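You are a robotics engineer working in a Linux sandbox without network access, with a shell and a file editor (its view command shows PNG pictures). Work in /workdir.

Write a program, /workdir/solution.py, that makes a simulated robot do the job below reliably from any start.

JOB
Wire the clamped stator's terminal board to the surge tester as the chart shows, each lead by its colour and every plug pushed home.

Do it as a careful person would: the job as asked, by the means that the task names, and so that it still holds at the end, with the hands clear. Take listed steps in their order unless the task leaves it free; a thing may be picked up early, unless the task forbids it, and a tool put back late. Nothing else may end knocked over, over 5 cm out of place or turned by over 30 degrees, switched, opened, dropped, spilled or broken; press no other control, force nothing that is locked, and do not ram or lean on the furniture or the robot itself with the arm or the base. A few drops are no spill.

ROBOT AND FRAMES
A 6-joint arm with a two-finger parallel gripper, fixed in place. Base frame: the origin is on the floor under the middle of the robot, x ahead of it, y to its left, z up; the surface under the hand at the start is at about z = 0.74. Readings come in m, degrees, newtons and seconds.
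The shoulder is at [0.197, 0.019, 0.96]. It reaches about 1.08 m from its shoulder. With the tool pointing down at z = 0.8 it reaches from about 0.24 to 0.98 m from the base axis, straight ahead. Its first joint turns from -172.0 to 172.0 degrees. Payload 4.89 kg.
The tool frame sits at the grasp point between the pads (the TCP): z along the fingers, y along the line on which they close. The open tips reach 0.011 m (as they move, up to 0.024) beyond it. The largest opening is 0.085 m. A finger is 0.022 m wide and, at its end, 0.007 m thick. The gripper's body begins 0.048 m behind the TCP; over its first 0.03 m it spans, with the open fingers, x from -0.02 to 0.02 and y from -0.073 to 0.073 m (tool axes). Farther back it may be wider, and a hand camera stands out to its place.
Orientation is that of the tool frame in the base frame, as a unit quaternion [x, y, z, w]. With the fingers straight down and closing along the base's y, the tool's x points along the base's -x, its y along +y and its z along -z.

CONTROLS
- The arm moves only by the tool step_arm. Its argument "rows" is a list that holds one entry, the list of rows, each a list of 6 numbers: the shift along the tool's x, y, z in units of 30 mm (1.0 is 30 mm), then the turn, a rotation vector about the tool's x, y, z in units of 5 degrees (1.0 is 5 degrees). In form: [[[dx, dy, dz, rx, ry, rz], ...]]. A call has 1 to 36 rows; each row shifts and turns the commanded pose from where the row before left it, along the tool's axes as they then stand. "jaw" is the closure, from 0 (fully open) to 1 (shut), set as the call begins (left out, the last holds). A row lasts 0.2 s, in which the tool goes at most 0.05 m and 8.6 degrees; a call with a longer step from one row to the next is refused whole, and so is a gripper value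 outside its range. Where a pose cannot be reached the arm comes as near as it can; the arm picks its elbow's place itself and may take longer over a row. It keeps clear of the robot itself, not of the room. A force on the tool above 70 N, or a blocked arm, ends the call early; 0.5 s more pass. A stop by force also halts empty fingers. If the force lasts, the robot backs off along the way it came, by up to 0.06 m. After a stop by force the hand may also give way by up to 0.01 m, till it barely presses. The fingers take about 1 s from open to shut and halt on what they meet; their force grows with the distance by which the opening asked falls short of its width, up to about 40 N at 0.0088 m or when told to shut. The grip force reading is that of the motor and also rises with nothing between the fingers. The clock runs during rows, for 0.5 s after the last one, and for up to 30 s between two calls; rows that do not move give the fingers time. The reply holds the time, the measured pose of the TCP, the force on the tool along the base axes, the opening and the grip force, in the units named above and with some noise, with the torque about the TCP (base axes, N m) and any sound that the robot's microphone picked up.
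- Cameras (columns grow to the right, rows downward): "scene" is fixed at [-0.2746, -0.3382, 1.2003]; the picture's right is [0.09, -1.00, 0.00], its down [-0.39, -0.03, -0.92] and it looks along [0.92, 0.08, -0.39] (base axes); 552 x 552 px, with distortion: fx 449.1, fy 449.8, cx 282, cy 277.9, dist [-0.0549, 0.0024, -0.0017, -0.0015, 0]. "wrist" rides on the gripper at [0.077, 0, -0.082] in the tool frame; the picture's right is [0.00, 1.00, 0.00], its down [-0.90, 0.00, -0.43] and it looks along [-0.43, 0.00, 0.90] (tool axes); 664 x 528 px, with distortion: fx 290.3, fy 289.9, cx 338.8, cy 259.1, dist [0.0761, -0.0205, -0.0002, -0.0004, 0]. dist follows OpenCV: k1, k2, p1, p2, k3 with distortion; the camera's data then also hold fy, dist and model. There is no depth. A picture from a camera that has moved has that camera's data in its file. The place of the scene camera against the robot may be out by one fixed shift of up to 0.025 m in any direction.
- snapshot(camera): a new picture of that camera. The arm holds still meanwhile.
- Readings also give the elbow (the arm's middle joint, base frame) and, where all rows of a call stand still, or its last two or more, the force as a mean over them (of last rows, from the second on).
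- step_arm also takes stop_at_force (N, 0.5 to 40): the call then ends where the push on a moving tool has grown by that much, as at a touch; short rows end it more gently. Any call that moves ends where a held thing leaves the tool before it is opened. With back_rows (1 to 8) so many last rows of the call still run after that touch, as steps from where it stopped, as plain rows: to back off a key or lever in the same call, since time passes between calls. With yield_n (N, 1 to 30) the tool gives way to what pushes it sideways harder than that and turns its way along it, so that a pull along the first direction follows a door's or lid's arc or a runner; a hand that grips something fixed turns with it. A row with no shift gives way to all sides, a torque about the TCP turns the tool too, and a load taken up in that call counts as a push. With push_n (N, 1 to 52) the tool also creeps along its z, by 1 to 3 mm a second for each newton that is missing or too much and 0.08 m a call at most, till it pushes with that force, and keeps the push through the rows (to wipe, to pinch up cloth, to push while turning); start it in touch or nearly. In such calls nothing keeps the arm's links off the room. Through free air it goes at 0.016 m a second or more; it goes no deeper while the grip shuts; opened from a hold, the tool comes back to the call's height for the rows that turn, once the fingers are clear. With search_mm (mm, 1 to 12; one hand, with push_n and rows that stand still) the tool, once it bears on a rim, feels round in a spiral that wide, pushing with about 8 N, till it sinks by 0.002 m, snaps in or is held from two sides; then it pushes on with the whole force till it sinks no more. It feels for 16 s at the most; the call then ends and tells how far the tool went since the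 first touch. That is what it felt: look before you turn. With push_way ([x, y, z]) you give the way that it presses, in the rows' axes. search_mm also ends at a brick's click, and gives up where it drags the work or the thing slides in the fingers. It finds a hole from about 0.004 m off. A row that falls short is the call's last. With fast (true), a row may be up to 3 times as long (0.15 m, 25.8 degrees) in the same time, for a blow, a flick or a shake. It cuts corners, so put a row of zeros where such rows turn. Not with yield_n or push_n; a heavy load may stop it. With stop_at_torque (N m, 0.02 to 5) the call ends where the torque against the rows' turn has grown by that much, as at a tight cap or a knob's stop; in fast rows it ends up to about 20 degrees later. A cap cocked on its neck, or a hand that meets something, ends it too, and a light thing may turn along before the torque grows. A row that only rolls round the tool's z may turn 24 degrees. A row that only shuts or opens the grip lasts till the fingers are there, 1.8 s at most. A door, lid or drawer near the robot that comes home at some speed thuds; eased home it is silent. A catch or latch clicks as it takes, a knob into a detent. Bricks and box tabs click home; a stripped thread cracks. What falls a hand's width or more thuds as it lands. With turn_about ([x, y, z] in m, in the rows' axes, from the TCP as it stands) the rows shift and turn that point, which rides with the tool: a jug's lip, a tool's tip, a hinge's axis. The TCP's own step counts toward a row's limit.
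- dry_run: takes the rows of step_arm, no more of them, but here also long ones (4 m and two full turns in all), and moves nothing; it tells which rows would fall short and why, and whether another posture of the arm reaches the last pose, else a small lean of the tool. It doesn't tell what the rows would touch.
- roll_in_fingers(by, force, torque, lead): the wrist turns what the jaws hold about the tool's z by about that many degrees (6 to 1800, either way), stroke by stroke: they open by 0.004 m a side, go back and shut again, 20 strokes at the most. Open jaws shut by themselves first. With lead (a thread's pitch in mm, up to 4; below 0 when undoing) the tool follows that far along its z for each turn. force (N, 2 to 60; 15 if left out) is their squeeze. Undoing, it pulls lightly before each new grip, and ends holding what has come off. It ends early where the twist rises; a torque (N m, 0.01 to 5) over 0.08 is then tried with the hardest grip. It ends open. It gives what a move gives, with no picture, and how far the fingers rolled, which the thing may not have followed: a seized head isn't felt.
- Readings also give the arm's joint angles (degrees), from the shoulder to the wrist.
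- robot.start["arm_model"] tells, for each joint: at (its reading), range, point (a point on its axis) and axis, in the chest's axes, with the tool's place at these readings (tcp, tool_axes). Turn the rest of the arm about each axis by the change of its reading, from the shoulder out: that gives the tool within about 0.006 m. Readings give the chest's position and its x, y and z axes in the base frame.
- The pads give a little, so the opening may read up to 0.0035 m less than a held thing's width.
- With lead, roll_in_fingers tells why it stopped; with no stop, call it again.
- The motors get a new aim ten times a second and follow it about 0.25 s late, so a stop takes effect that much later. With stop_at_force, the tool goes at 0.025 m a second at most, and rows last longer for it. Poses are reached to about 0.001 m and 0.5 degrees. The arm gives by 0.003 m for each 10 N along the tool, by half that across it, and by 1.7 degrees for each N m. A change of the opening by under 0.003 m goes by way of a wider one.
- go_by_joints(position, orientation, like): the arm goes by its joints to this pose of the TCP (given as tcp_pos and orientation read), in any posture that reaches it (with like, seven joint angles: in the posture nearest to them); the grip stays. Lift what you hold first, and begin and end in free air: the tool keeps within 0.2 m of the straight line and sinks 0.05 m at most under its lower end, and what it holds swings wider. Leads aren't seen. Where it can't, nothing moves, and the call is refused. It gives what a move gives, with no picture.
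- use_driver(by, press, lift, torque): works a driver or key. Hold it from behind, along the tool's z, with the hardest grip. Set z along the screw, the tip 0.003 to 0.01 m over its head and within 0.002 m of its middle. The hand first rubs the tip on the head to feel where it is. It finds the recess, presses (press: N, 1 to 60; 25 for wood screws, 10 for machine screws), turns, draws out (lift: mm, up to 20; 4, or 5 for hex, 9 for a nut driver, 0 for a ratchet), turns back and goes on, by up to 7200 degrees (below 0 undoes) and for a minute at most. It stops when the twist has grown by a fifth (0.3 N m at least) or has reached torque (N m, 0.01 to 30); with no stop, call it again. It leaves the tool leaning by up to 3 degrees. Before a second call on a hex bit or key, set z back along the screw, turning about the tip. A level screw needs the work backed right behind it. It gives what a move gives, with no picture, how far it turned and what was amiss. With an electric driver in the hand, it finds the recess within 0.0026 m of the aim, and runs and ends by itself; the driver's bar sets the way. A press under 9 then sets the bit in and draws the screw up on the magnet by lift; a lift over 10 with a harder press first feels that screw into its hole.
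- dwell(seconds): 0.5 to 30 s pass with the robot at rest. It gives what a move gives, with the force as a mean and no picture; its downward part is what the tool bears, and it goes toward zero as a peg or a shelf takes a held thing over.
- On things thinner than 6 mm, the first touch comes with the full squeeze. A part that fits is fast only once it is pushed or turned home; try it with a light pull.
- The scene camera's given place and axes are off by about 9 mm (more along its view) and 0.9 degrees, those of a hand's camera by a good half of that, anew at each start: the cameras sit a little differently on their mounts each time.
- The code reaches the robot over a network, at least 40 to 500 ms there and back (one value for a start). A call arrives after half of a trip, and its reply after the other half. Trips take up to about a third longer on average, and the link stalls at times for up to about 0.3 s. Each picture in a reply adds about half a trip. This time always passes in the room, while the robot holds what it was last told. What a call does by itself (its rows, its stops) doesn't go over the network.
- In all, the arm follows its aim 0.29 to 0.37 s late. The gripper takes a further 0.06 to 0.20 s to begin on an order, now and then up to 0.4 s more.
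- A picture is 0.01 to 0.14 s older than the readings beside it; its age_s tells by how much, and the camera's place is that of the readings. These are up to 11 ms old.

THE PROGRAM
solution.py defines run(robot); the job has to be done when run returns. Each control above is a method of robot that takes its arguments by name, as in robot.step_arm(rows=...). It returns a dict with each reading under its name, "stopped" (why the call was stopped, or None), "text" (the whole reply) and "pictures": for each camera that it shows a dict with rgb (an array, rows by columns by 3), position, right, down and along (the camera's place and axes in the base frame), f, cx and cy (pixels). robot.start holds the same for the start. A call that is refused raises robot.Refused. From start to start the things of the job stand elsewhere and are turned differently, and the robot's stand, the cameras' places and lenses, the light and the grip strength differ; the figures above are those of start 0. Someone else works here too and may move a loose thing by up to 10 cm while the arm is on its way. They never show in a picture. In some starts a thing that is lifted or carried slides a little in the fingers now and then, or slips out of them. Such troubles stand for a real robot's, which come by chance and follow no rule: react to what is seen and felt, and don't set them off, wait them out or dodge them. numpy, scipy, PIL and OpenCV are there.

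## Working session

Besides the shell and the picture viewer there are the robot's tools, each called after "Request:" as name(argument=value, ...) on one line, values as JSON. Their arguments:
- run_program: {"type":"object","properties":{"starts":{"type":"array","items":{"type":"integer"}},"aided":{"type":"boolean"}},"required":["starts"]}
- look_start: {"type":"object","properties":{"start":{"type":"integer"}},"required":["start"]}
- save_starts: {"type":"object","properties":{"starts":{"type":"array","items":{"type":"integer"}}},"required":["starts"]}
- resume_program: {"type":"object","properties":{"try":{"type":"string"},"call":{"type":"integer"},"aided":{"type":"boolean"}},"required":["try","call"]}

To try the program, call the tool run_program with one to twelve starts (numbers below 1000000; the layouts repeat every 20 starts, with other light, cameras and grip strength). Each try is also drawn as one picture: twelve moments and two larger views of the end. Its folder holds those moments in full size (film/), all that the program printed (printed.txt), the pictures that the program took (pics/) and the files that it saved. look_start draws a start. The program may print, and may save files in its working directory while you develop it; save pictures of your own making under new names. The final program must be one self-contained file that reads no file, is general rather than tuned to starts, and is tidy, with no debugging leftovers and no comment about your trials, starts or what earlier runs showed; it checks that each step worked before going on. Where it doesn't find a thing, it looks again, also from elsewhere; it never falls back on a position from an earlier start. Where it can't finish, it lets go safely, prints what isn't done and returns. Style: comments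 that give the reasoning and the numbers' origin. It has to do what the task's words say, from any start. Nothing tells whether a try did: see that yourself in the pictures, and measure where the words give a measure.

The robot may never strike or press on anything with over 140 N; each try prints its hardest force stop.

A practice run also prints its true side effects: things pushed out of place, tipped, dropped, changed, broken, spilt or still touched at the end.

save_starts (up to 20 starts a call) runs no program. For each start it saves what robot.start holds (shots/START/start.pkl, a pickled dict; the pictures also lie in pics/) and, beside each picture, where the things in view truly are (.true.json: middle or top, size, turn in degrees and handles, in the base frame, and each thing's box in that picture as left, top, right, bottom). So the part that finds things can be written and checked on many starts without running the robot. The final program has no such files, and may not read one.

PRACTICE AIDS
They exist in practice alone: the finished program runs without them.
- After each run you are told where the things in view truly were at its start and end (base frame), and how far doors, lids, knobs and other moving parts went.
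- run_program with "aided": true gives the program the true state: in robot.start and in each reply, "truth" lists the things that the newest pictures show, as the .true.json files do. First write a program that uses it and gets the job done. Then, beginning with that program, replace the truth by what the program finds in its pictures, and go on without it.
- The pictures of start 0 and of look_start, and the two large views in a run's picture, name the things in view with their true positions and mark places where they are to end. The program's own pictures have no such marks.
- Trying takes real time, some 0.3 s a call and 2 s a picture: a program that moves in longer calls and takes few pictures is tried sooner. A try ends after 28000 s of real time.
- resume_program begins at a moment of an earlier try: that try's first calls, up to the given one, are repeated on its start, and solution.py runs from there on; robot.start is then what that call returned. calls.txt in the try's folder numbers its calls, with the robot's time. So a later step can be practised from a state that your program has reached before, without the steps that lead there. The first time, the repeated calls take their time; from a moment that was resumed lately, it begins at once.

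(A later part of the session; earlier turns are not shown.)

Request:
run_program(starts=[220,221,222,223,224,225,226,227,228,229,230,231])

```text
start 220: the program ran to its end; ended at 1210 s after 390 calls; force stops 0; side effects: none; picture: runs/030_start220/film.png
truly, at the start (base frame, m): red test lead middle [0.843, -0.057, 0.743]; red plug middle [0.945, -0.153, 0.747], turned -141.0 degrees; red plug middle [0.915, -0.177, 0.747], turned -141.0 degrees; yellow test lead middle [0.428, -0.403, 0.743]; yellow plug middle [0.515, -0.515, 0.747], turned -155.0 degrees; yellow plug middle [0.48, -0.531, 0.747], turned -155.0 degrees; blue test lead middle [0.74, 0.011, 0.743]; blue plug middle [0.798, -0.117, 0.747], turned -164.0 degrees; blue plug middle [0.761, -0.128, 0.747], turned -164.0 degrees; black test lead middle [0.409, -0.512, 0.745]; black plug middle [0.493, -0.624, 0.747], turned -154.0 degrees; black plug middle [0.458, -0.641, 0.747], turned -154.0 degrees; white test lead middle [0.833, 0.153, 0.743]; white plug middle [0.9, 0.03, 0.747], turned -159.0 degrees; white plug middle [0.864, 0.016, 0.747], turned -159.0 degrees; green test lead middle [0.258, -0.487, 0.743]
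truly, at the end (base frame, m): red test lead middle [0.685, -0.232, 0.835]; red plug middle [0.564, -0.308, 0.793], turned -132.0 degrees; red plug middle [0.658, -0.139, 0.793], turned 94.0 degrees; yellow test lead middle [0.553, -0.263, 0.814]; yellow plug middle [0.627, -0.17, 0.793], turned -66.0 degrees; yellow plug middle [0.532, -0.339, 0.793], turned -98.0 degrees; blue test lead middle [0.622, -0.302, 0.827]; blue plug middle [0.501, -0.37, 0.793], turned 125.0 degrees; blue plug middle [0.596, -0.202, 0.793], turned 95.0 degrees; black test lead middle [0.595, -0.323, 0.847]; black plug middle [0.527, -0.271, 0.793], turned -4.0 degrees; black plug middle [0.664, -0.207, 0.793], turned -83.0 degrees; white test lead middle [0.547, -0.208, 0.803]; white plug middle [0.496, -0.302, 0.793], turned 132.0 degrees; white plug middle [0.633, -0.238, 0.793], turned 113.0 degrees; green test lead middle [0.54, -0.249, 0.823]
Trying again: the plug has slid in the fingers
Trying again: the plug has slid in the fingers

start 221: the program ran to its end; ended at 1406 s after 455 calls; force stops 0; side effects: none; picture: runs/030_start221/film.png
truly, at the start (base frame, m): red test lead middle [0.848, 0.123, 0.743]; red plug middle [0.965, 0.046, 0.747], turned -131.0 degrees; red plug middle [0.94, 0.017, 0.747], turned -131.0 degrees; yellow test lead middle [0.477, -0.312, 0.743]; yellow plug middle [0.595, -0.388, 0.747], turned -131.0 degrees; yellow plug middle [0.57, -0.417, 0.747], turned -131.0 degrees; blue test lead middle [0.874, 0.012, 0.743]; blue plug middle [0.992, -0.064, 0.747], turned -131.0 degrees; blue plug middle [0.967, -0.093, 0.747], turned -131.0 degrees; black test lead middle [0.389, -0.41, 0.746]; black plug middle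 [0.446, -0.537, 0.748], turned 19.0 degrees; black plug middle [0.398, -0.547, 0.748], turned 2.0 degrees; white test lead middle [1.034, 0.107, 0.743]; white plug middle [1.117, -0.006, 0.747], turned -152.0 degrees; white plug middle [1.083, -0.024, 0.747], turned -152.0 degrees; green test lead middle [0.372, -0.436, 0.747]
truly, at the end (base frame, m): red test lead middle [0.792, -0.126, 0.83]; red plug middle [0.67, -0.201, 0.793], turned -163.0 degrees; red plug middle [0.764, -0.033, 0.793], turned 92.0 degrees; yellow test lead middle [0.628, -0.14, 0.818]; yellow plug middle [0.639, -0.233, 0.793], turned 33.0 degrees; yellow plug middle [0.733, -0.064, 0.793], turned -7.0 degrees; blue test lead middle [0.729, -0.203, 0.832]; blue plug middle [0.607, -0.264, 0.793], turned 137.0 degrees; blue plug middle [0.702, -0.096, 0.793], turned 95.0 degrees; black test lead middle [0.665, -0.079, 0.851]; black plug middle [0.633, -0.165, 0.793], turned 171.0 degrees; black plug middle [0.77, -0.101, 0.793], turned -70.0 degrees; white test lead middle [0.647, -0.114, 0.798]; white plug middle [0.739, -0.132, 0.793], turned -96.0 degrees; white plug middle [0.602, -0.196, 0.793], turned -65.0 degrees; green test lead middle [0.693, -0.147, 0.819]
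Trying again: the plug has slid in the fingers
Trying again: there is no way from here to the socket
Trying again: there is no way from here to the socket
Trying again: the plug slipped out of the fingers

start 222: the program ran to its end; ended at 954 s after 310 calls; force stops 0; side effects: none; picture: runs/030_start222/film.png
truly, at the start (base frame, m): red test lead middle [0.491, 0.569, 0.743]; red plug middle [0.631, 0.577, 0.747], turned -94.0 degrees; red plug middle [0.629, 0.539, 0.747], turned -94.0 degrees; yellow test lead middle [0.515, -0.028, 0.745]; yellow plug middle [0.648, 0.022, 0.747], turned -71.0 degrees; yellow plug middle [0.651, -0.016, 0.747], turned -88.0 degrees; blue test lead middle [0.599, 0.475, 0.743]; blue plug middle [0.734, 0.51, 0.747], turned -83.0 degrees; blue plug middle [0.739, 0.472, 0.747], turned -83.0 degrees; black test lead middle [0.67, -0.182, 0.743]; black plug middle [0.796, -0.119, 0.747], turned -71.0 degrees; black plug middle [0.808, -0.156, 0.747], turned -71.0 degrees; white test lead middle [0.588, 0.621, 0.743]; white plug middle [0.724, 0.6, 0.747], turned -100.0 degrees; white plug middle [0.718, 0.562, 0.747], turned -100.0 degrees; green test lead middle [0.56, -0.008, 0.744]
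truly, at the end (base frame, m): red test lead middle [0.644, 0.324, 0.826]; red plug middle [0.616, 0.181, 0.793], turned -134.0 degrees; red plug middle [0.564, 0.367, 0.793], turned 138.0 degrees; yellow test lead middle [0.57, 0.214, 0.811]; yellow plug middle [0.616, 0.137, 0.793], turned 70.0 degrees; yellow plug middle [0.564, 0.323, 0.793], turned 44.0 degrees; blue test lead middle [0.642, 0.232, 0.82]; blue plug middle [0.616, 0.093, 0.793], turned 175.0 degrees; blue plug middle [0.564, 0.279, 0.793], turned 137.0 degrees; black test lead middle [0.648, 0.192, 0.845]; black plug middle [0.564, 0.181, 0.793], turned 38.0 degrees; black plug middle [0.616, 0.323, 0.793], turned 45.0 degrees; white test lead middle [0.548, 0.253, 0.798]; white plug middle [0.564, 0.137, 0.793], turned 174.0 degrees; white plug middle [0.616, 0.279, 0.793], turned 156.0 degrees; green test lead middle [0.588, 0.204, 0.839]

start 223: the program ran to its end; ended at 994 s after 315 calls; force stops 0; side effects: none; picture: runs/030_start223/film.png
truly, at the start (base frame, m): red test lead middle [0.782, 0.053, 0.743]; red plug middle [0.895, -0.032, 0.747], turned -129.0 degrees; red plug middle [0.869, -0.055, 0.747], turned -137.0 degrees; yellow test lead middle [0.445, -0.423, 0.743]; yellow plug middle [0.563, -0.499, 0.747], turned -131.0 degrees; yellow plug middle [0.538, -0.528, 0.747], turned -131.0 degrees; blue test lead middle [0.811, -0.057, 0.743]; blue plug middle [0.92, -0.145, 0.747], turned -135.0 degrees; blue plug middle [0.892, -0.171, 0.747], turned -137.0 degrees; black test lead middle [0.256, -0.55, 0.743]; black plug middle [0.384, -0.608, 0.747], turned -123.0 degrees; black plug middle [0.363, -0.64, 0.747], turned -122.0 degrees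; white test lead middle [0.942, 0.161, 0.743]; white plug middle [1.011, 0.039, 0.747], turned -158.0 degrees; white plug middle [0.975, 0.025, 0.747], turned -158.0 degrees; green test lead middle [0.299, -0.383, 0.743]
truly, at the end (base frame, m): red test lead middle [0.721, -0.192, 0.83]; red plug middle [0.599, -0.272, 0.793], turned -161.0 degrees; red plug middle [0.693, -0.104, 0.793], turned 95.0 degrees; yellow test lead middle [0.567, -0.202, 0.801]; yellow plug middle [0.663, -0.135, 0.793], turned 120.0 degrees; yellow plug middle [0.568, -0.303, 0.793], turned 36.0 degrees; blue test lead middle [0.652, -0.255, 0.82]; blue plug middle [0.537, -0.335, 0.793], turned 129.0 degrees; blue plug middle [0.631, -0.166, 0.793], turned 99.0 degrees; black test lead middle [0.65, -0.287, 0.843]; black plug middle [0.562, -0.236, 0.793], turned -4.0 degrees; black plug middle [0.699, -0.172, 0.793], turned 22.0 degrees; white test lead middle [0.59, -0.172, 0.793]; white plug middle [0.531, -0.267, 0.793], turned 128.0 degrees; white plug middle [0.668, -0.203, 0.793], turned 115.0 degrees; green test lead middle [0.596, -0.19, 0.815]
Trying again: the plug has slid in the fingers

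start 224: the program ran to its end; ended at 1069 s after 309 calls; force stops 0; side effects: none; picture: runs/030_start224/film.png
truly, at the start (base frame, m): red test lead middle [0.85, -0.003, 0.743]; red plug middle [0.986, -0.032, 0.747], turned -115.0 degrees; red plug middle [0.976, -0.068, 0.747], turned -109.0 degrees; yellow test lead middle [0.449, -0.299, 0.743]; yellow plug middle [0.549, -0.397, 0.747], turned -142.0 degrees; yellow plug middle [0.519, -0.421, 0.747], turned -142.0 degrees; blue test lead middle [0.825, 0.033, 0.745]; blue plug middle [0.905, -0.082, 0.747], turned -150.0 degrees; blue plug middle [0.871, -0.099, 0.747], turned -152.0 degrees; black test lead middle [0.33, -0.392, 0.743]; black plug middle [0.408, -0.509, 0.747], turned -154.0 degrees; black plug middle [0.373, -0.526, 0.747], turned -154.0 degrees; white test lead middle [0.889, 0.174, 0.743]; white plug middle [1.014, 0.111, 0.747], turned -125.0 degrees; white plug middle [0.992, 0.079, 0.747], turned -125.0 degrees; green test lead middle [0.459, -0.445, 0.743]
truly, at the end (base frame, m): red test lead middle [0.759, -0.158, 0.828]; red plug middle [0.634, -0.237, 0.793], turned 126.0 degrees; red plug middle [0.729, -0.069, 0.793], turned 100.0 degrees; yellow test lead middle [0.591, -0.188, 0.803]; yellow plug middle [0.698, -0.099, 0.793], turned 116.0 degrees; yellow plug middle [0.603, -0.268, 0.793], turned 33.0 degrees; blue test lead middle [0.687, -0.226, 0.819]; blue plug middle [0.572, -0.299, 0.793], turned 130.0 degrees; blue plug middle [0.666, -0.131, 0.793], turned 101.0 degrees; black test lead middle [0.672, -0.25, 0.845]; black plug middle [0.597, -0.2, 0.793], turned -14.0 degrees; black plug middle [0.735, -0.136, 0.793],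 turned -73.0 degrees; white test lead middle [0.627, -0.136, 0.794]; white plug middle [0.566, -0.231, 0.793], turned 132.0 degrees; white plug middle [0.704, -0.168, 0.793], turned 117.0 degrees; green test lead middle [0.666, -0.201, 0.815]

start 225: the program ran to its end; ended at 1122 s after 381 calls; force stops 0; side effects: none; picture: runs/030_start225/film.png
truly, at the start (base frame, m): red test lead middle [0.901, -0.1, 0.743]; red plug middle [1.029, -0.157, 0.747], turned -122.0 degrees; red plug middle [1.009, -0.189, 0.747], turned -122.0 degrees; yellow test lead middle [0.476, -0.365, 0.743]; yellow plug middle [0.568, -0.471, 0.747], turned -147.0 degrees; yellow plug middle [0.536, -0.492, 0.747], turned -147.0 degrees; blue test lead middle [0.75, -0.032, 0.743]; blue plug middle [0.877, -0.089, 0.748], turned -122.0 degrees; blue plug middle [0.858, -0.122, 0.747], turned -122.0 degrees; black test lead middle [0.205, -0.562, 0.743]; black plug middle [0.345, -0.573, 0.747], turned -103.0 degrees; black plug middle [0.337, -0.611, 0.747], turned -102.0 degrees; white test lead middle [0.914, 0.053, 0.743]; white plug middle [1.013, -0.046, 0.747], turned -143.0 degrees; white plug middle [0.983, -0.069, 0.747], turned -143.0 degrees; green test lead middle [0.33, -0.417, 0.743]
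truly, at the end (base frame, m): red test lead middle [0.76, -0.233, 0.832]; red plug middle [0.634, -0.308, 0.793], turned 133.0 degrees; red plug middle [0.729, -0.139, 0.794], turned 103.0 degrees; yellow test lead middle [0.607, -0.224, 0.807]; yellow plug middle [0.698, -0.17, 0.793], turned 135.0 degrees; yellow plug middle [0.603, -0.338, 0.793], turned 33.0 degrees; blue test lead middle [0.695, -0.314, 0.836]; blue plug middle [0.572, -0.37, 0.793], turned 67.0 degrees; blue plug middle [0.666, -0.202, 0.793], turned 102.0 degrees; black test lead middle [0.675, -0.322, 0.851]; black plug middle [0.597, -0.271, 0.793], turned -4.0 degrees; black plug middle [0.735, -0.207, 0.794], turned -45.0 degrees; white test lead middle [0.624, -0.208, 0.796]; white plug middle [0.566, -0.302, 0.793], turned 133.0 degrees; white plug middle [0.704, -0.238, 0.793], turned 117.0 degrees; green test lead middle [0.625, -0.22, 0.824]
Trying again: the fingers closed to 0.1 mm, not on what they were meant for alone

start 226: the program ran to its end; ended at 996 s after 331 calls; force stops 0; side effects: none; picture: runs/030_start226/film.png
truly, at the start (base frame, m): red test lead middle [0.806, 0.098, 0.743]; red plug middle [0.847, -0.036, 0.747], turned -171.0 degrees; red plug middle [0.809, -0.042, 0.747], turned -171.0 degrees; yellow test lead middle [0.275, -0.368, 0.743]; yellow plug middle [0.387, -0.452, 0.747], turned -119.0 degrees; blue test lead middle [0.657, -0.039, 0.743]; blue plug middle [0.782, -0.102, 0.747], turned -125.0 degrees; blue plug middle [0.76, -0.134, 0.747], turned -125.0 degrees; black test lead middle [0.241, -0.593, 0.743]; black plug middle [0.369, -0.652, 0.747], turned -123.0 degrees; black plug middle [0.348, -0.684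, 0.747], turned -123.0 degrees; white test lead middle [0.932, 0.029, 0.743]; white plug middle [0.976, -0.104, 0.747], turned -170.0 degrees; white plug middle [0.938, -0.111, 0.747], turned -170.0 degrees; green test lead middle [0.365, -0.565, 0.743]
truly, at the end (base frame, m): red test lead middle [0.686, -0.229, 0.829]; red plug middle [0.564, -0.308, 0.793], turned -160.0 degrees; red plug middle [0.658, -0.139, 0.793], turned 94.0 degrees; yellow test lead middle [0.534, -0.234, 0.812]; yellow plug middle [0.532, -0.339, 0.793], turned 55.0 degrees; yellow plug middle [0.627, -0.17, 0.793], turned -23.0 degrees; blue test lead middle [0.509, -0.259, 0.803]; blue plug middle [0.596, -0.202, 0.793], turned 99.0 degrees; blue plug middle [0.501, -0.37, 0.793], turned -20.0 degrees; black test lead middle [0.597, -0.319, 0.849]; black plug middle [0.527, -0.271, 0.793], turned -4.0 degrees; black plug middle [0.664, -0.207, 0.793], turned -124.0 degrees; white test lead middle [0.545, -0.206, 0.806]; white plug middle [0.496, -0.302, 0.793], turned 130.0 degrees; white plug middle [0.633, -0.238, 0.793], turned 116.0 degrees; green test lead middle [0.594, -0.266, 0.812]

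start 227: the program ran to its end; ended at 1067 s after 357 calls; force stops 0; side effects: none; picture: runs/030_start227/film.png
truly, at the start (base frame, m): red test lead middle [0.767, 0.118, 0.743]; red plug middle [0.893, 0.057, 0.747], turned -123.0 degrees; red plug middle [0.872, 0.026, 0.747], turned -123.0 degrees; yellow test lead middle [0.37, -0.302, 0.743]; yellow plug middle [0.505, -0.34, 0.747], turned -113.0 degrees; yellow plug middle [0.489, -0.375, 0.747], turned -113.0 degrees; blue test lead middle [0.782, 0.005, 0.743]; blue plug middle [0.894, -0.08, 0.747], turned -135.0 degrees; blue plug middle [0.867, -0.107, 0.747], turned -135.0 degrees; black test lead middle [0.262, -0.416, 0.743]; black plug middle [0.384, -0.486, 0.747], turned -128.0 degrees; black plug middle [0.36, -0.517, 0.747], turned -128.0 degrees; white test lead middle [0.99, 0.118, 0.743]; white plug middle [1.081, 0.011, 0.747], turned -148.0 degrees; white plug middle [1.049, -0.01, 0.747], turned -148.0 degrees; green test lead middle [0.344, -0.376, 0.743]
truly, at the end (base frame, m): red test lead middle [0.602, -0.09, 0.807]; red plug middle [0.694, -0.033, 0.793], turned 100.0 degrees; red plug middle [0.599, -0.201, 0.793], turned 63.0 degrees; yellow test lead middle [0.655, -0.21, 0.834]; yellow plug middle [0.568, -0.233, 0.793], turned 35.0 degrees; yellow plug middle [0.662, -0.064, 0.793], turned 0.0 degrees; blue test lead middle [0.539, -0.153, 0.799]; blue plug middle [0.631, -0.096, 0.793], turned 102.0 degrees; blue plug middle [0.537, -0.264, 0.793], turned -27.0 degrees; black test lead middle [0.64, -0.215, 0.848]; black plug middle [0.562, -0.165, 0.794], turned 7.0 degrees; black plug middle [0.699, -0.101, 0.794], turned -100.0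 degrees; white test lead middle [0.581, -0.098, 0.796]; white plug middle [0.531, -0.196, 0.793], turned -169.0 degrees; white plug middle [0.668, -0.132, 0.793], turned 121.0 degrees; green test lead middle [0.587, -0.107, 0.832]
Trying again: the fingers did not get down beside the plug

start 228: the program ran to its end; ended at 1103 s after 338 calls; force stops 0; side effects: none; picture: runs/030_start228/film.png
truly, at the start (base frame, m): red test lead middle [0.851, -0.001, 0.743]; red plug middle [0.988, -0.03, 0.747], turned -110.0 degrees; red plug middle [0.975, -0.066, 0.747], turned -110.0 degrees; yellow test lead middle [0.41, -0.301, 0.743]; yellow plug middle [0.529, -0.375, 0.747], turned -130.0 degrees; yellow plug middle [0.505, -0.405, 0.747], turned -130.0 degrees; blue test lead middle [0.771, -0.016, 0.744]; blue plug middle [0.893, -0.069, 0.747], turned -108.0 degrees; blue plug middle [0.881, -0.106, 0.747], turned -108.0 degrees; black test lead middle [0.414, -0.426, 0.743]; black plug middle [0.522, -0.516, 0.747], turned -138.0 degrees; black plug middle [0.494, -0.542, 0.747], turned -138.0 degrees; white test lead middle [0.909, 0.179, 0.743]; white plug middle [1.01, 0.081, 0.747], turned -142.0 degrees; white plug middle [0.98, 0.058, 0.747], turned -142.0 degrees; green test lead middle [0.293, -0.294, 0.743]
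truly, at the end (base frame, m): red test lead middle [0.608, -0.079, 0.803]; red plug middle [0.599, -0.201, 0.793], turned 103.0 degrees; red plug middle [0.694, -0.033, 0.793], turned 100.0 degrees; yellow test lead middle [0.652, -0.182, 0.801]; yellow plug middle [0.662, -0.064, 0.794], turned -136.0 degrees; yellow plug middle [0.568, -0.233, 0.793], turned 33.0 degrees; blue test lead middle [0.528, -0.152, 0.807]; blue plug middle [0.631, -0.096, 0.793], turned 97.0 degrees; blue plug middle [0.537, -0.264, 0.793], turned -31.0 degrees; black test lead middle [0.636, -0.215, 0.848]; black plug middle [0.562, -0.165, 0.793], turned -15.0 degrees; black plug middle [0.699, -0.102, 0.794], turned -118.0 degrees; white test lead middle [0.593, -0.096, 0.801]; white plug middle [0.531, -0.196, 0.793], turned 148.0 degrees; white plug middle [0.668, -0.133, 0.793], turned 115.0 degrees; green test lead middle [0.595, -0.115, 0.819]

start 229: the program ran to its end; ended at 1185 s after 378 calls; force stops 0; side effects: none; picture: runs/030_start229/film.png
truly, at the start (base frame, m): red test lead middle [0.684, 0.123, 0.743]; red plug middle [0.734, -0.008, 0.747], turned -167.0 degrees; red plug middle [0.697, -0.016, 0.747], turned -167.0 degrees; yellow test lead middle [0.225, -0.298, 0.743]; yellow plug middle [0.333, -0.387, 0.747], turned -137.0 degrees; yellow plug middle [0.305, -0.413, 0.747], turned -137.0 degrees; blue test lead middle [0.624, -0.029, 0.743]; blue plug middle [0.723, -0.128, 0.747], turned -143.0 degrees; blue plug middle [0.692, -0.151, 0.747], turned -143.0 degrees; black test lead middle [0.072, -0.533, 0.743]; black plug middle [0.212, -0.551, 0.747], turned -105.0 degrees; black plug middle [0.202, -0.588,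 0.747], turned -105.0 degrees; white test lead middle [0.825, 0.178, 0.743]; white plug middle [0.873, 0.046, 0.747], turned -168.0 degrees; white plug middle [0.836, 0.038, 0.747], turned -168.0 degrees; green test lead middle [0.122, -0.363, 0.743]
truly, at the end (base frame, m): red test lead middle [0.58, -0.195, 0.831]; red plug middle [0.458, -0.272, 0.793], turned -154.0 degrees; red plug middle [0.552, -0.104, 0.793], turned 95.0 degrees; yellow test lead middle [0.434, -0.201, 0.813]; yellow plug middle [0.426, -0.303, 0.793], turned 60.0 degrees; yellow plug middle [0.521, -0.135, 0.793], turned 0.0 degrees; blue test lead middle [0.39, -0.223, 0.8]; blue plug middle [0.49, -0.166, 0.793], turned 103.0 degrees; blue plug middle [0.395, -0.334, 0.793], turned -49.0 degrees; black test lead middle [0.502, -0.287, 0.845]; black plug middle [0.421, -0.235, 0.793], turned -6.0 degrees; black plug middle [0.558, -0.172, 0.793], turned -9.0 degrees; white test lead middle [0.442, -0.171, 0.802]; white plug middle [0.39, -0.266, 0.793], turned 126.0 degrees; white plug middle [0.527, -0.203, 0.793], turned 126.0 degrees; green test lead middle [0.437, -0.182, 0.854]
Trying again: the fingers closed to 0.0 mm, not on what they were meant for alone

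start 230: the program ran to its end; ended at 1382 s after 475 calls; force stops 0; side effects: none; picture: runs/030_start230/film.png
truly, at the start (base frame, m): red test lead middle [0.81, -0.013, 0.743]; red plug middle [0.927, -0.068, 0.747], turned -102.0 degrees; red plug middle [0.918, -0.104, 0.747], turned -102.0 degrees; yellow test lead middle [0.311, -0.316, 0.743]; yellow plug middle [0.42, -0.404, 0.747], turned -121.0 degrees; blue test lead middle [0.603, 0.104, 0.743]; blue plug middle [0.723, 0.032, 0.747], turned -129.0 degrees; blue plug middle [0.699, 0.003, 0.747], turned -129.0 degrees; black test lead middle [0.249, -0.548, 0.743]; black plug middle [0.389, -0.565, 0.747], turned -105.0 degrees; black plug middle [0.379, -0.602, 0.747], turned -105.0 degrees; white test lead middle [0.871, 0.127, 0.743]; white plug middle [0.974, 0.032, 0.747], turned -140.0 degrees; white plug middle [0.945, 0.007, 0.747], turned -140.0 degrees; green test lead middle [0.335, -0.405, 0.743]; green plug middle [0.434, -0.504, 0.747], turned -127.0 degrees
truly, at the end (base frame, m): red test lead middle [0.517, -0.093, 0.838]; red plug middle [0.623, -0.033, 0.793], turned -15.0 degrees; red plug middle [0.528, -0.201, 0.793], turned 141.0 degrees; yellow test lead middle [0.484, -0.127, 0.807]; yellow plug middle [0.497, -0.233, 0.793], turned -26.0 degrees; yellow plug middle [0.592, -0.064, 0.793], turned -27.0 degrees; blue test lead middle [0.463, -0.153, 0.806]; blue plug middle [0.561, -0.096, 0.793], turned 97.0 degrees; blue plug middle [0.466, -0.264, 0.793], turned -22.0 degrees; black test lead middle [0.568, -0.213, 0.847]; black plug middle [0.491, -0.165, 0.793], turned -4.0 degrees; black plug middle [0.629, -0.101, 0.793],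 turned -126.0 degrees; white test lead middle [0.511, -0.101, 0.802]; white plug middle [0.46, -0.196, 0.793], turned -95.0 degrees; white plug middle [0.597, -0.132, 0.793], turned 115.0 degrees; green test lead middle [0.517, -0.109, 0.828]
Trying again: the plug did not go into its socket
Trying again: there is no way from here to the socket
Trying again: the plug has slid in the fingers

start 231: the program ran to its end; ended at 1307 s after 398 calls; force stops 0; side effects: none; picture: runs/030_start231/film.png
truly, at the start (base frame, m): red test lead middle [0.713, 0.145, 0.743]; red plug middle [0.833, 0.078, 0.747], turned -129.0 degrees; red plug middle [0.816, 0.048, 0.747], turned -133.0 degrees; yellow test lead middle [0.409, -0.281, 0.743]; yellow plug middle [0.489, -0.398, 0.747], turned -169.0 degrees; yellow plug middle [0.451, -0.406, 0.747], turned -169.0 degrees; blue test lead middle [0.646, 0.091, 0.745]; blue plug middle [0.745, -0.009, 0.747], turned 44.0 degrees; blue plug middle [0.71, -0.027, 0.747], turned 27.0 degrees; black test lead middle [0.393, -0.482, 0.743]; black plug middle [0.498, -0.579, 0.747], turned -153.0 degrees; black plug middle [0.464, -0.596, 0.747], turned -153.0 degrees; white test lead middle [0.931, 0.044, 0.743]; white plug middle [1.048, -0.031, 0.747], turned -127.0 degrees; white plug middle [1.025, -0.062, 0.747], turned -127.0 degrees; green test lead middle [0.388, -0.379, 0.743]
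truly, at the end (base frame, m): red test lead middle [0.685, -0.16, 0.832]; red plug middle [0.564, -0.237, 0.793], turned -136.0 degrees; red plug middle [0.658, -0.068, 0.793], turned 97.0 degrees; yellow test lead middle [0.629, -0.235, 0.837]; yellow plug middle [0.532, -0.268, 0.793], turned 5.0 degrees; yellow plug middle [0.627, -0.099, 0.793], turned 24.0 degrees; blue test lead middle [0.521, -0.166, 0.794]; blue plug middle [0.501, -0.299, 0.793], turned -47.0 degrees; blue plug middle [0.596, -0.131, 0.793], turned -94.0 degrees; black test lead middle [0.632, -0.249, 0.841]; black plug middle [0.527, -0.2, 0.793], turned 2.0 degrees; black plug middle [0.664, -0.137, 0.793], turned -3.0 degrees; white test lead middle [0.552, -0.135, 0.793]; white plug middle [0.496, -0.231, 0.793], turned 132.0 degrees; white plug middle [0.633, -0.168, 0.793], turned 110.0 degrees; green test lead middle [0.569, -0.157, 0.814]
Trying again: the plug has slid in the fingers
```

```bash
cd /workdir && cat bare.py && python3 bare.py 030
```

```text
# tools for runs of the stripped program (no log)
from dev import *
import pickle
def stems(run): return [f[:-4] for f in sorted(glob.glob(run+'/pics/*_wrist.png')) if '/000_' not in f]
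def toolpose(v):
    cam=np.array([[0,1,0],[-0.9,0,-0.43],[-0.43,0,0.9]],float).T; cam=Rot.from_matrix(cam).as_matrix()
    R=v.given_axes@cam.T
    return v.given_pos-R@CAMERA,R
def bview(stem,M=np.zeros(6),w=0.085):
    v=View(loadpic(stem),M); v.tool=toolpose(v); v.hand=hand_in_picture(v,v.tool,w); return v
def bsurvey(run):
    c=run+'/survey.pkl'
    if os.path.exists(c): M,p=pickle.load(open(c,'rb')); return M,Bench(p)
    S=stems(run); base=np.array([0.197,0.019,0.96])
    for i,s in enumerate(S[:8]):
        v=bview(s); p=side_by_side(*find_panels(v,TABLE+PANEL_HEIGHT,base))
        if p: break
    views=[bview(s) for s in S[i:i+4]]
    panels=[best_window(views,x) for x in p]
    for reach in (0.006,0.003,0.002):
        sg=[(view,p,i,ring_centre(view,pt,reach)) for view in views for p in (0,1) for i,pt in enumerate(grid_points(panels[p]))]
        sg=[s for s in sg if s[3] is not None]; M,panels,miss=calibrate(sg,panels)
    pickle.dump((M,panels),open(c,'wb')); return M,Bench(panels)
def crop(v,pt,k=2.5,r=36,draw=True):
    c=np.clip(v.project(pt+0.02*UP).astype(int),0,[663,527])
    im=cv2.resize(cv2.copyMakeBorder(v.rgb,r,r,r,r,0)[c[1]:c[1]+2*r,c[0]:c[0]+2*r],None,fx=k,fy=k,interpolation=cv2.INTER_CUBIC).copy()
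    if draw:
        for q in v.project(outline(pt,-UP,v.pos,STANDING)[0]): cv2.circle(im,tuple(((q-c+r+0.5)*k-0.5).round().astype(int)),1,(255,0,255),-1)
    return im[:,:,::-1].copy()
WANT=['green','black','white','red','yellow','blue','red','yellow','blue','black','white','green']
if __name__=='__main__':
    ims=[]
    for run in sorted(glob.glob(f'runs/{sys.argv[1]}_start*')):
        M,b=bsurvey(run); V=[bview(s,M) for s in stems(run)[-6:]]
        R=np.array([standing_plug(V,b.sockets[k],WANT[k]) for k in range(12)])
        print(run[-3:],'shows',R[:,0].round(2),'\n    flush',R[:,1].round(2))
        for k,vs in ((0,V[:3]),(11,V[3:])):
            sc=[standing_plug([v],b.sockets[k],'green')[0] for v in vs]
            for j in np.argsort(sc)[::-1][:2]:
                im=crop(vs[j],b.sockets[k],2.2,34); cv2.putText(im,f'{run[-3:]}:{k}',(2,12),0,0.45,(255,0,255),1); ims.append(im)
    mont(ims,'v/a.png',8,1)
220 shows [0.71 0.43 0.52 0.81 0.79 0.63 0.43 0.63 0.72 0.62 0.31 0.34] 
    flush [0.44 0.13 0.19 0.39 0.41 0.28 0.33 0.45 0.5  0.32 0.12 0.22]
221 shows [0.66 0.65 0.44 0.74 0.69 0.62 0.75 0.74 0.68 0.79 0.26 0.68] 
    flush [0.23 0.19 0.12 0.48 0.33 0.3  0.4  0.35 0.42 0.25 0.11 0.4 ]
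222 shows [0.64 0.61 0.51 0.69 0.71 0.66 0.55 0.59 0.75 0.61 0.49 0.63] 
    flush [0.31 0.14 0.31 0.31 0.24 0.24 0.17 0.45 0.56 0.25 0.27 0.44]
223 shows [0.65 0.71 0.48 0.75 0.61 0.33 0.7  0.55 0.61 0.69 0.18 0.67] 
    flush [0.26 0.3  0.24 0.37 0.25 0.1  0.43 0.41 0.42 0.27 0.12 0.42]
224 shows [0.71 0.73 0.61 0.77 0.74 0.51 0.7  0.73 0.62 0.67 0.46 0.62] 
    flush [0.4  0.41 0.3  0.4  0.4  0.37 0.34 0.35 0.28 0.27 0.19 0.28]
225 shows [0.62 0.66 0.51 0.8  0.74 0.56 0.63 0.53 0.67 0.53 0.25 0.59] 
    flush [0.34 0.23 0.25 0.32 0.3  0.39 0.45 0.43 0.38 0.26 0.03 0.36]
226 shows [0.71 0.74 0.48 0.82 0.67 0.43 0.61 0.66 0.61 0.71 0.44 0.7 ] 
    flush [0.39 0.31 0.29 0.37 0.22 0.19 0.39 0.35 0.48 0.35 0.22 0.39]
227 shows [0.67 0.75 0.38 0.71 0.71 0.51 0.71 0.63 0.71 0.74 0.42 0.59] 
    flush [0.19 0.24 0.16 0.31 0.37 0.15 0.42 0.44 0.39 0.35 0.2  0.38]
228 shows [0.65 0.63 0.38 0.7  0.75 0.51 0.71 0.7  0.67 0.72 0.42 0.57] 
    flush [0.28 0.12 0.2  0.36 0.29 0.21 0.35 0.44 0.37 0.3  0.17 0.27]
229 shows [0.62 0.59 0.49 0.77 0.74 0.36 0.57 0.57 0.61 0.71 0.41 0.5 ] 
    flush [0.37 0.25 0.26 0.4  0.26 0.07 0.46 0.43 0.38 0.29 0.11 0.25]
230 shows [0.69 0.74 0.52 0.71 0.51 0.67 0.69 0.63 0.56 0.61 0.37 0.57] 
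    flush [0.49 0.35 0.32 0.37 0.27 0.29 0.52 0.47 0.37 0.22 0.21 0.37]
231 shows [0.68 0.69 0.51 0.83 0.68 0.53 0.73 0.67 0.61 0.78 0.38 0.73] 
    flush [0.3  0.26 0.31 0.39 0.35 0.23 0.51 0.43 0.37 0.3  0.05 0.32]
```

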